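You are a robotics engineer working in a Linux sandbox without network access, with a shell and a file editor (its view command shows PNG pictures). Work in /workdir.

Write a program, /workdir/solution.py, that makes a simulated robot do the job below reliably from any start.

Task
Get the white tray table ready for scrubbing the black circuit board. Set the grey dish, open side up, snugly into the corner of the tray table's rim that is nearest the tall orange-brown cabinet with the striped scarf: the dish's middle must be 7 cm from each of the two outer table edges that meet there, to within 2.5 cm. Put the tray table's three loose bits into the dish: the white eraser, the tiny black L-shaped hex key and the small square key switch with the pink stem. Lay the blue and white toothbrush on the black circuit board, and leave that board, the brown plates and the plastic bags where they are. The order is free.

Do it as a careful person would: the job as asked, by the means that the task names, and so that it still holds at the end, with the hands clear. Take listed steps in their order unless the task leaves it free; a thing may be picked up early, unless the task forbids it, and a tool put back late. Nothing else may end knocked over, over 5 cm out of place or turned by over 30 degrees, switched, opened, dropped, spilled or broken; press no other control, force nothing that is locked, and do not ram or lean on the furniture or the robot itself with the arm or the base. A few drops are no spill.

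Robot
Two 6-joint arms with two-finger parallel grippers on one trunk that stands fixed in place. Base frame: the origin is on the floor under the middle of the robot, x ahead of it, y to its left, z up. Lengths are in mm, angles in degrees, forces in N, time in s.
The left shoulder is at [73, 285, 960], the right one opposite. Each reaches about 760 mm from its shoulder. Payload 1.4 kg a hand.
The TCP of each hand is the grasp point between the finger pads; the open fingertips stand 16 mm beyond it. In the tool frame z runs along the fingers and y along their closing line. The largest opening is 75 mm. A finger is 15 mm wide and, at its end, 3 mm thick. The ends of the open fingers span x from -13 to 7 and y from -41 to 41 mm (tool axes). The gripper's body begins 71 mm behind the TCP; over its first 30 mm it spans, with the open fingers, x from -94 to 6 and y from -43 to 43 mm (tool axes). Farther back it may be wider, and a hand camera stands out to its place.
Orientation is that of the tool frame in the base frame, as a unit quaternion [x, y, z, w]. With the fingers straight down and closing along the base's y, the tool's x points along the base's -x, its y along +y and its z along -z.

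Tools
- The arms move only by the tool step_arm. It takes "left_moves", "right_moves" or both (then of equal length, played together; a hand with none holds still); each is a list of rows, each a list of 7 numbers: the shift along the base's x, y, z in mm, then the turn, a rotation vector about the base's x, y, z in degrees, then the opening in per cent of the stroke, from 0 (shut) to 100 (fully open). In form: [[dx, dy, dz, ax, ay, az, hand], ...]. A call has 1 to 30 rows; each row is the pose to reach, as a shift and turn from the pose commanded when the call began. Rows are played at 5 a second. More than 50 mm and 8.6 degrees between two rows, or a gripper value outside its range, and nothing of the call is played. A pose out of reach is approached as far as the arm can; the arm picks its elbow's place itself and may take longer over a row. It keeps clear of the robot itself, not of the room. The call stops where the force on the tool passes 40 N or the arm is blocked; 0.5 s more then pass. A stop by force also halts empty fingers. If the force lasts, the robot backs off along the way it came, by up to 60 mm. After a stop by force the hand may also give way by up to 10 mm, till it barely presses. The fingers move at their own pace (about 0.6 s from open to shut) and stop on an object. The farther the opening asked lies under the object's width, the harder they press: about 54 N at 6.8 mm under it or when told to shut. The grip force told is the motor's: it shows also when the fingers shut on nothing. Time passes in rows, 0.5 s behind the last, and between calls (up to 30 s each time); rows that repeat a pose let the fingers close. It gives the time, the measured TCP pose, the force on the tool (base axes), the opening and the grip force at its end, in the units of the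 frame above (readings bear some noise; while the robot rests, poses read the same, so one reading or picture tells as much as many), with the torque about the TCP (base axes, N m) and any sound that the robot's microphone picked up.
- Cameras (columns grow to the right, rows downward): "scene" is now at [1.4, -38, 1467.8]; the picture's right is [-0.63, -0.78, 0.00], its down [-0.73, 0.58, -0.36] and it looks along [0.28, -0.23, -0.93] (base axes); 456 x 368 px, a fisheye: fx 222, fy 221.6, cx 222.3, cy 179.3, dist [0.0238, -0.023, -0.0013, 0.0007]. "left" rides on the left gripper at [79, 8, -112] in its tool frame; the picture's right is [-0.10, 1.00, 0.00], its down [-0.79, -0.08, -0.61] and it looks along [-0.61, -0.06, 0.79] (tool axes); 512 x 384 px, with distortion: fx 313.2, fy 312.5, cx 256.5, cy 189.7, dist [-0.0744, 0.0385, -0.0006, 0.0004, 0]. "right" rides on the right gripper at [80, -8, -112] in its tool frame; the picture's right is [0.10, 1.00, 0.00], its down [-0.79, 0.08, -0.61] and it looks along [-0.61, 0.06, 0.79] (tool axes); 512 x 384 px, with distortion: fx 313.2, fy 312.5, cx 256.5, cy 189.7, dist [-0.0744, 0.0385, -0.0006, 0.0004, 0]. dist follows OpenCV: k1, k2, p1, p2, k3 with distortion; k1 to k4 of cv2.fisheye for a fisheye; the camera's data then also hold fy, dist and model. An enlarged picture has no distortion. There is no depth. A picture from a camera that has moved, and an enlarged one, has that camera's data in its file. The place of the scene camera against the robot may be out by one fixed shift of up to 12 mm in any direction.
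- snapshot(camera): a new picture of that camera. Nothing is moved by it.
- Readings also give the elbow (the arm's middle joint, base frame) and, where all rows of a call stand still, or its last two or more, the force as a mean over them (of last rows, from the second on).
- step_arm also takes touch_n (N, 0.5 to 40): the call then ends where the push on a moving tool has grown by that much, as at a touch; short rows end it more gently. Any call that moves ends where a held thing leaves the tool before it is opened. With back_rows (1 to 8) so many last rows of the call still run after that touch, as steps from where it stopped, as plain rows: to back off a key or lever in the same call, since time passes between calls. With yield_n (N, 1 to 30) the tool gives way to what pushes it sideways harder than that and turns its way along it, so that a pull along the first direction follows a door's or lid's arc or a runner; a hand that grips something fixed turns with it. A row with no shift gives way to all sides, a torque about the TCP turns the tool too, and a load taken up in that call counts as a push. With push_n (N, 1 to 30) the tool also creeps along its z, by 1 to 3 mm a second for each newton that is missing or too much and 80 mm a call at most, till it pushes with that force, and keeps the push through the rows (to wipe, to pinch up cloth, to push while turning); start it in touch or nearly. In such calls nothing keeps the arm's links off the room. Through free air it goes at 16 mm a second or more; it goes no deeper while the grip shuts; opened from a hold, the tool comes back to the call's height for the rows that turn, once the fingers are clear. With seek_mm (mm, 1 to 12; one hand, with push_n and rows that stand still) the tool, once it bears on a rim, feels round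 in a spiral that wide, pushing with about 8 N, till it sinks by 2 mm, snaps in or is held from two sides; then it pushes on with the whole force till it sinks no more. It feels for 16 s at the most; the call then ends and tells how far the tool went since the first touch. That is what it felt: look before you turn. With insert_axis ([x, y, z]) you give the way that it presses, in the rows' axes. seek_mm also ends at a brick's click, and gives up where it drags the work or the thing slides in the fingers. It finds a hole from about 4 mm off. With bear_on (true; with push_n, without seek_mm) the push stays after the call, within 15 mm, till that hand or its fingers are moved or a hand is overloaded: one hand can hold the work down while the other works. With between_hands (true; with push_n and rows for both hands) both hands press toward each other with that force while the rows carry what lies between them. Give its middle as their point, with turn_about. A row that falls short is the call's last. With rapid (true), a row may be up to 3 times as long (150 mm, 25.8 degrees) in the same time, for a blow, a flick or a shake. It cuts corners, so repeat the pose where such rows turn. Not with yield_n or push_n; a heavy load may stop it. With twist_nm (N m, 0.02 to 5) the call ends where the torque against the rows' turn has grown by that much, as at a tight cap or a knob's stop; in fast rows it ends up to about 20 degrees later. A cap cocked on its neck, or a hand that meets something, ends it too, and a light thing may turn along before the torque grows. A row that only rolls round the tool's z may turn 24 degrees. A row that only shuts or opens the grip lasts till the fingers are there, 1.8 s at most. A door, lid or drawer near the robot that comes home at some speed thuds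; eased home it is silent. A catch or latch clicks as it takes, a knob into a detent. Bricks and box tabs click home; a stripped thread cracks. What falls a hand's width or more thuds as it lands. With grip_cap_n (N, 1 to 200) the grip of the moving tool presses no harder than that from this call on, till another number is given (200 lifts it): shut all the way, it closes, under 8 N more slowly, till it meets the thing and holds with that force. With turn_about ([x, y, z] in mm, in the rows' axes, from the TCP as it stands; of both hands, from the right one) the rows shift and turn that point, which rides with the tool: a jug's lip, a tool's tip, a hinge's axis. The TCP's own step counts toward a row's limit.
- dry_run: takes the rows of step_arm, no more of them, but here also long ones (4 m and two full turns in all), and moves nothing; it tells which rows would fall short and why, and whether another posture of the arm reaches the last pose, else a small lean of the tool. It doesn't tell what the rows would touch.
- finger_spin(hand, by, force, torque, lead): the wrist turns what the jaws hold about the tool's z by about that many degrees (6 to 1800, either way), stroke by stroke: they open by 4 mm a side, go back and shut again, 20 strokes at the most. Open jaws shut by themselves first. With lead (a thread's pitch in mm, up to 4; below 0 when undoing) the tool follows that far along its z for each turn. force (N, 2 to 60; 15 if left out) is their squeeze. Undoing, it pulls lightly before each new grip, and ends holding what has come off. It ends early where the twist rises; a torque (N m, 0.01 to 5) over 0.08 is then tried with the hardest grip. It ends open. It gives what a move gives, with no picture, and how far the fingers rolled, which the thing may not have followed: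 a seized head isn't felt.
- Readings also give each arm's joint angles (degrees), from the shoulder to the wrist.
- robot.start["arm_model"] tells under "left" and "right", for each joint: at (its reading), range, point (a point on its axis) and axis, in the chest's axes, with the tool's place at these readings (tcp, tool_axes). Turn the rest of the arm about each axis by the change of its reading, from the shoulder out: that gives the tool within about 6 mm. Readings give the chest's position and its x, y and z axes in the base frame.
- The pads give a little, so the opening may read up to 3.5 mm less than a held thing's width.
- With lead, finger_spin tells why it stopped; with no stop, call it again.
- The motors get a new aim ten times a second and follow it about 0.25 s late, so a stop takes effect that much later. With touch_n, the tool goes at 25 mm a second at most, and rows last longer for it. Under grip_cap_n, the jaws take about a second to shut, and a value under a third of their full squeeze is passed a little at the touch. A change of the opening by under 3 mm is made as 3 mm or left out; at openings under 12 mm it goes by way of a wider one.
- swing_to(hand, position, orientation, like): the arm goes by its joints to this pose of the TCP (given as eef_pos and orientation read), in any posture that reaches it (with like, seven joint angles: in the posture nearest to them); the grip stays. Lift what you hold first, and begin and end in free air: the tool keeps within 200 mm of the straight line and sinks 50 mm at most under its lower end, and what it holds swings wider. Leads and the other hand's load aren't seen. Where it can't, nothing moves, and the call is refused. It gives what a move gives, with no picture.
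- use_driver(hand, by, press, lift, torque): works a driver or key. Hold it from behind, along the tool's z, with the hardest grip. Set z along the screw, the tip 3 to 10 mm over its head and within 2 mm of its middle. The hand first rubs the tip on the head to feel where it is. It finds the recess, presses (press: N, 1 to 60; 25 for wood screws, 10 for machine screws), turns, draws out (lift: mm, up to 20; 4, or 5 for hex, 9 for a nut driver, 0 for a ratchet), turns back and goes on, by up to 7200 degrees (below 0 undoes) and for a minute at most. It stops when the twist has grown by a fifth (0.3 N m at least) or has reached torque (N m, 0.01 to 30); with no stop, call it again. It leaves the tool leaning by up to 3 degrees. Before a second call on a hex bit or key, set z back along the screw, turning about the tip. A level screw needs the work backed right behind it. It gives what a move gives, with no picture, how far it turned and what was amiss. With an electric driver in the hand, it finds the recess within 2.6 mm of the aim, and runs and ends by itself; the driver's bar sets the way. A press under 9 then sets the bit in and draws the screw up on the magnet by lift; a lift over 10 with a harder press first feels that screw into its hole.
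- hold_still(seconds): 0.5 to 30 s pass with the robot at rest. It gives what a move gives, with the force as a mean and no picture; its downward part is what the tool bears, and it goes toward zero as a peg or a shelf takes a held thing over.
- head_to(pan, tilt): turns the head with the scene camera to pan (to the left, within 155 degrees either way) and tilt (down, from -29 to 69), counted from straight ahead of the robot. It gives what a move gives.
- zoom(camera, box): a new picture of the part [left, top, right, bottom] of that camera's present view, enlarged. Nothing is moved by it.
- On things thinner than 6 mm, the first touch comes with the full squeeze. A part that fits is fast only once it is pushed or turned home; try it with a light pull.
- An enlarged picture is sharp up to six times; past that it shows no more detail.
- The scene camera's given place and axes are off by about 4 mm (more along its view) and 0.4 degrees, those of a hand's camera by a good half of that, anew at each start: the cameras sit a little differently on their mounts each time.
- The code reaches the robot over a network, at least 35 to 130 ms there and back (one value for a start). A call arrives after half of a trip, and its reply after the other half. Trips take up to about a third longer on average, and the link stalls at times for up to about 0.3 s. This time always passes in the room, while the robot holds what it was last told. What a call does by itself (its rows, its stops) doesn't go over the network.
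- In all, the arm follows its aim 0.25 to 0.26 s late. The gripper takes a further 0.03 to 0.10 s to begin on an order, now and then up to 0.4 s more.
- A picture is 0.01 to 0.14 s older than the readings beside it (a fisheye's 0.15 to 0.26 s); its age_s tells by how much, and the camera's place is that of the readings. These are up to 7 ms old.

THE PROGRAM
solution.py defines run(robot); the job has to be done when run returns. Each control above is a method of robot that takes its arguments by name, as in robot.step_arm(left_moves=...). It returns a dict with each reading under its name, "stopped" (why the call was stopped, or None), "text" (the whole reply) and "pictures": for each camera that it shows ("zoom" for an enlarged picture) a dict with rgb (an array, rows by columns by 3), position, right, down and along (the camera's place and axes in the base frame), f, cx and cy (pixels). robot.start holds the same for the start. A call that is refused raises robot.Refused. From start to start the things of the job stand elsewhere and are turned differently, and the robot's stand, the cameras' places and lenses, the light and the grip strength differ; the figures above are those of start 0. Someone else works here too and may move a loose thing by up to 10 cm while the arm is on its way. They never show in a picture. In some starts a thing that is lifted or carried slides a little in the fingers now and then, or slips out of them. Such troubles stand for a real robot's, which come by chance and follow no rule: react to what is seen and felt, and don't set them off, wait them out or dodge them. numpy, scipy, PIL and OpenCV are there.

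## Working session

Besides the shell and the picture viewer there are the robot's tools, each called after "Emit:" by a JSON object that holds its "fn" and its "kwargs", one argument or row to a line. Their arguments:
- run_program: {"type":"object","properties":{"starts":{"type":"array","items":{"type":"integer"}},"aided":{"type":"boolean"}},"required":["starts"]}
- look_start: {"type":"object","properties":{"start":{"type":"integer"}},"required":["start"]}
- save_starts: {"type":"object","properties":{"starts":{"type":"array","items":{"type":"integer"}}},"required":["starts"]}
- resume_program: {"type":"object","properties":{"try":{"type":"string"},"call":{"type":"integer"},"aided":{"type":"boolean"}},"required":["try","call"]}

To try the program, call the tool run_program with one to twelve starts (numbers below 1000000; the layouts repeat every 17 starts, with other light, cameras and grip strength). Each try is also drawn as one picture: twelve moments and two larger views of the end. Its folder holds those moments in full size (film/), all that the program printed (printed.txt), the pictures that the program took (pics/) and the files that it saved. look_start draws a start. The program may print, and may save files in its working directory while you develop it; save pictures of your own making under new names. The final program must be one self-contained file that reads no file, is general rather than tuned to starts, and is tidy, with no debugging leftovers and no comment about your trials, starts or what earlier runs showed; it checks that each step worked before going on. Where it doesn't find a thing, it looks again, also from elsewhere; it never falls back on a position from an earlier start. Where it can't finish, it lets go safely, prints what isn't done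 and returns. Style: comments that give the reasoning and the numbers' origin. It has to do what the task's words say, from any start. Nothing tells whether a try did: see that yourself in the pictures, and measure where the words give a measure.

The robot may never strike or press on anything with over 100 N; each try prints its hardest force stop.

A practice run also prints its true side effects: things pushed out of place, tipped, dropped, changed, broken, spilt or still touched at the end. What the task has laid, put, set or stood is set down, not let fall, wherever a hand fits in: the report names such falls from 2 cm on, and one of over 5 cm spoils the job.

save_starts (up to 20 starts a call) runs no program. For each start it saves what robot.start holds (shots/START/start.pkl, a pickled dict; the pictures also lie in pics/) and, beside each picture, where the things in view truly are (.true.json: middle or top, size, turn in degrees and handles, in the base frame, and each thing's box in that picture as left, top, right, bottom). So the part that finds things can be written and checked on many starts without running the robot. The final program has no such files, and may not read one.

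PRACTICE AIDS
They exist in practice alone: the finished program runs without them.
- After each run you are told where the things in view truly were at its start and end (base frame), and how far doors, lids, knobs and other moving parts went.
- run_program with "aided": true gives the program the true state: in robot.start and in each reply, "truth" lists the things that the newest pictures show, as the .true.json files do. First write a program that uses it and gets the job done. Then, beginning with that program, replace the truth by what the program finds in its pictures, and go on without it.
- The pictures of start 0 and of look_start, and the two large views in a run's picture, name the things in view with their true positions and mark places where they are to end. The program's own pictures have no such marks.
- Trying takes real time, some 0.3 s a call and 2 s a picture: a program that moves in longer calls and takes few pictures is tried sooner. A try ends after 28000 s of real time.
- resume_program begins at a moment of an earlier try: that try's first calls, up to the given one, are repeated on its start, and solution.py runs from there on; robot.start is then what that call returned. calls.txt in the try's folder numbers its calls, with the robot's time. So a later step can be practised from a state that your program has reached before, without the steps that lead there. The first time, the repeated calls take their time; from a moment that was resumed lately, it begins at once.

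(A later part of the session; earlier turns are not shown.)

View /workdir/runs/019_start820402/pics/070_right.png

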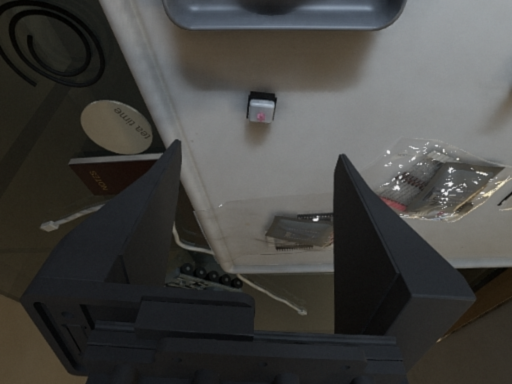

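View /workdir/runs/019_start820402/film.png

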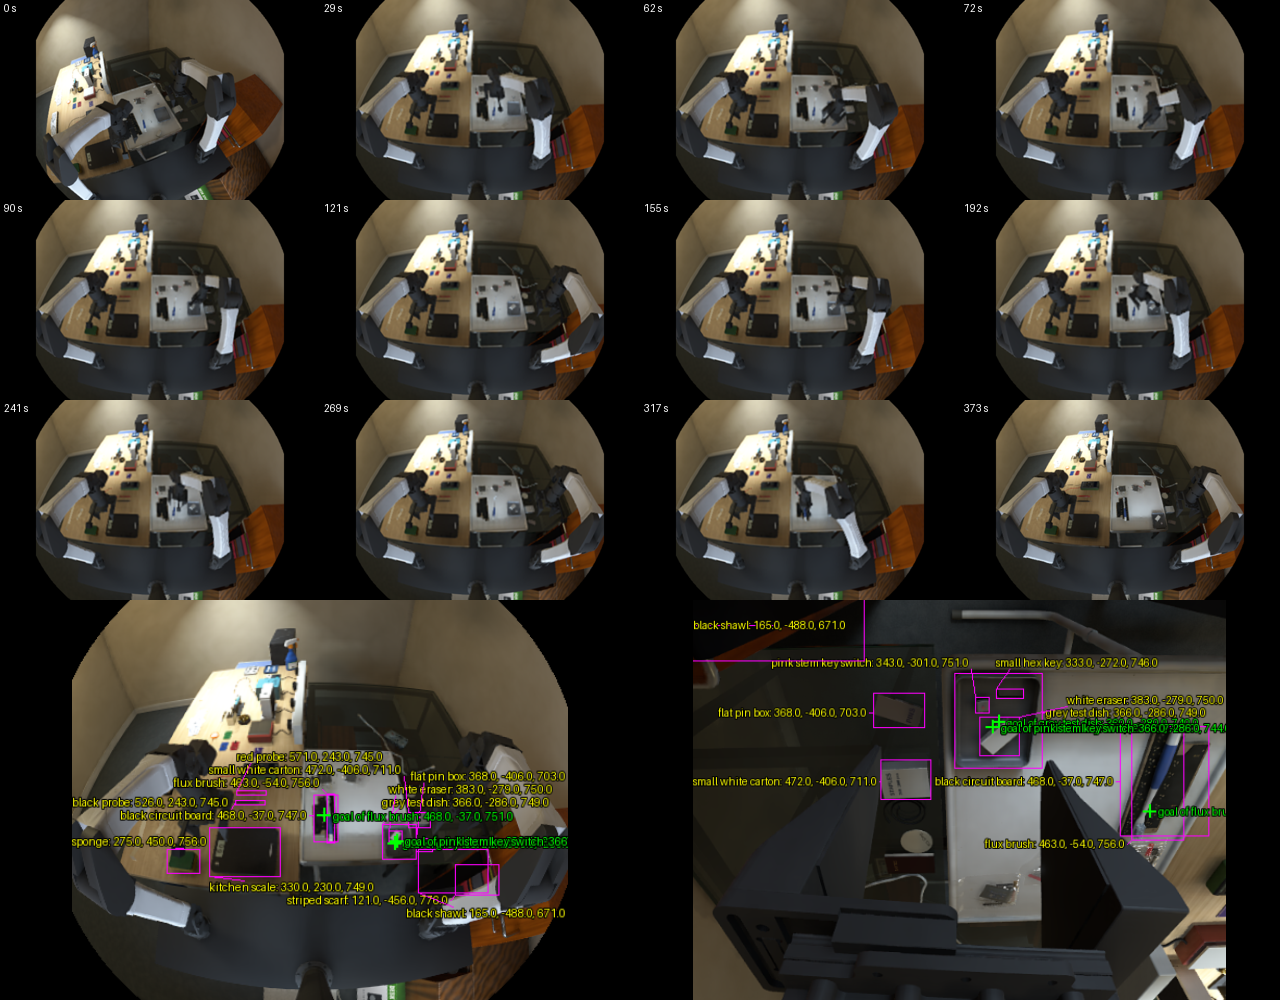

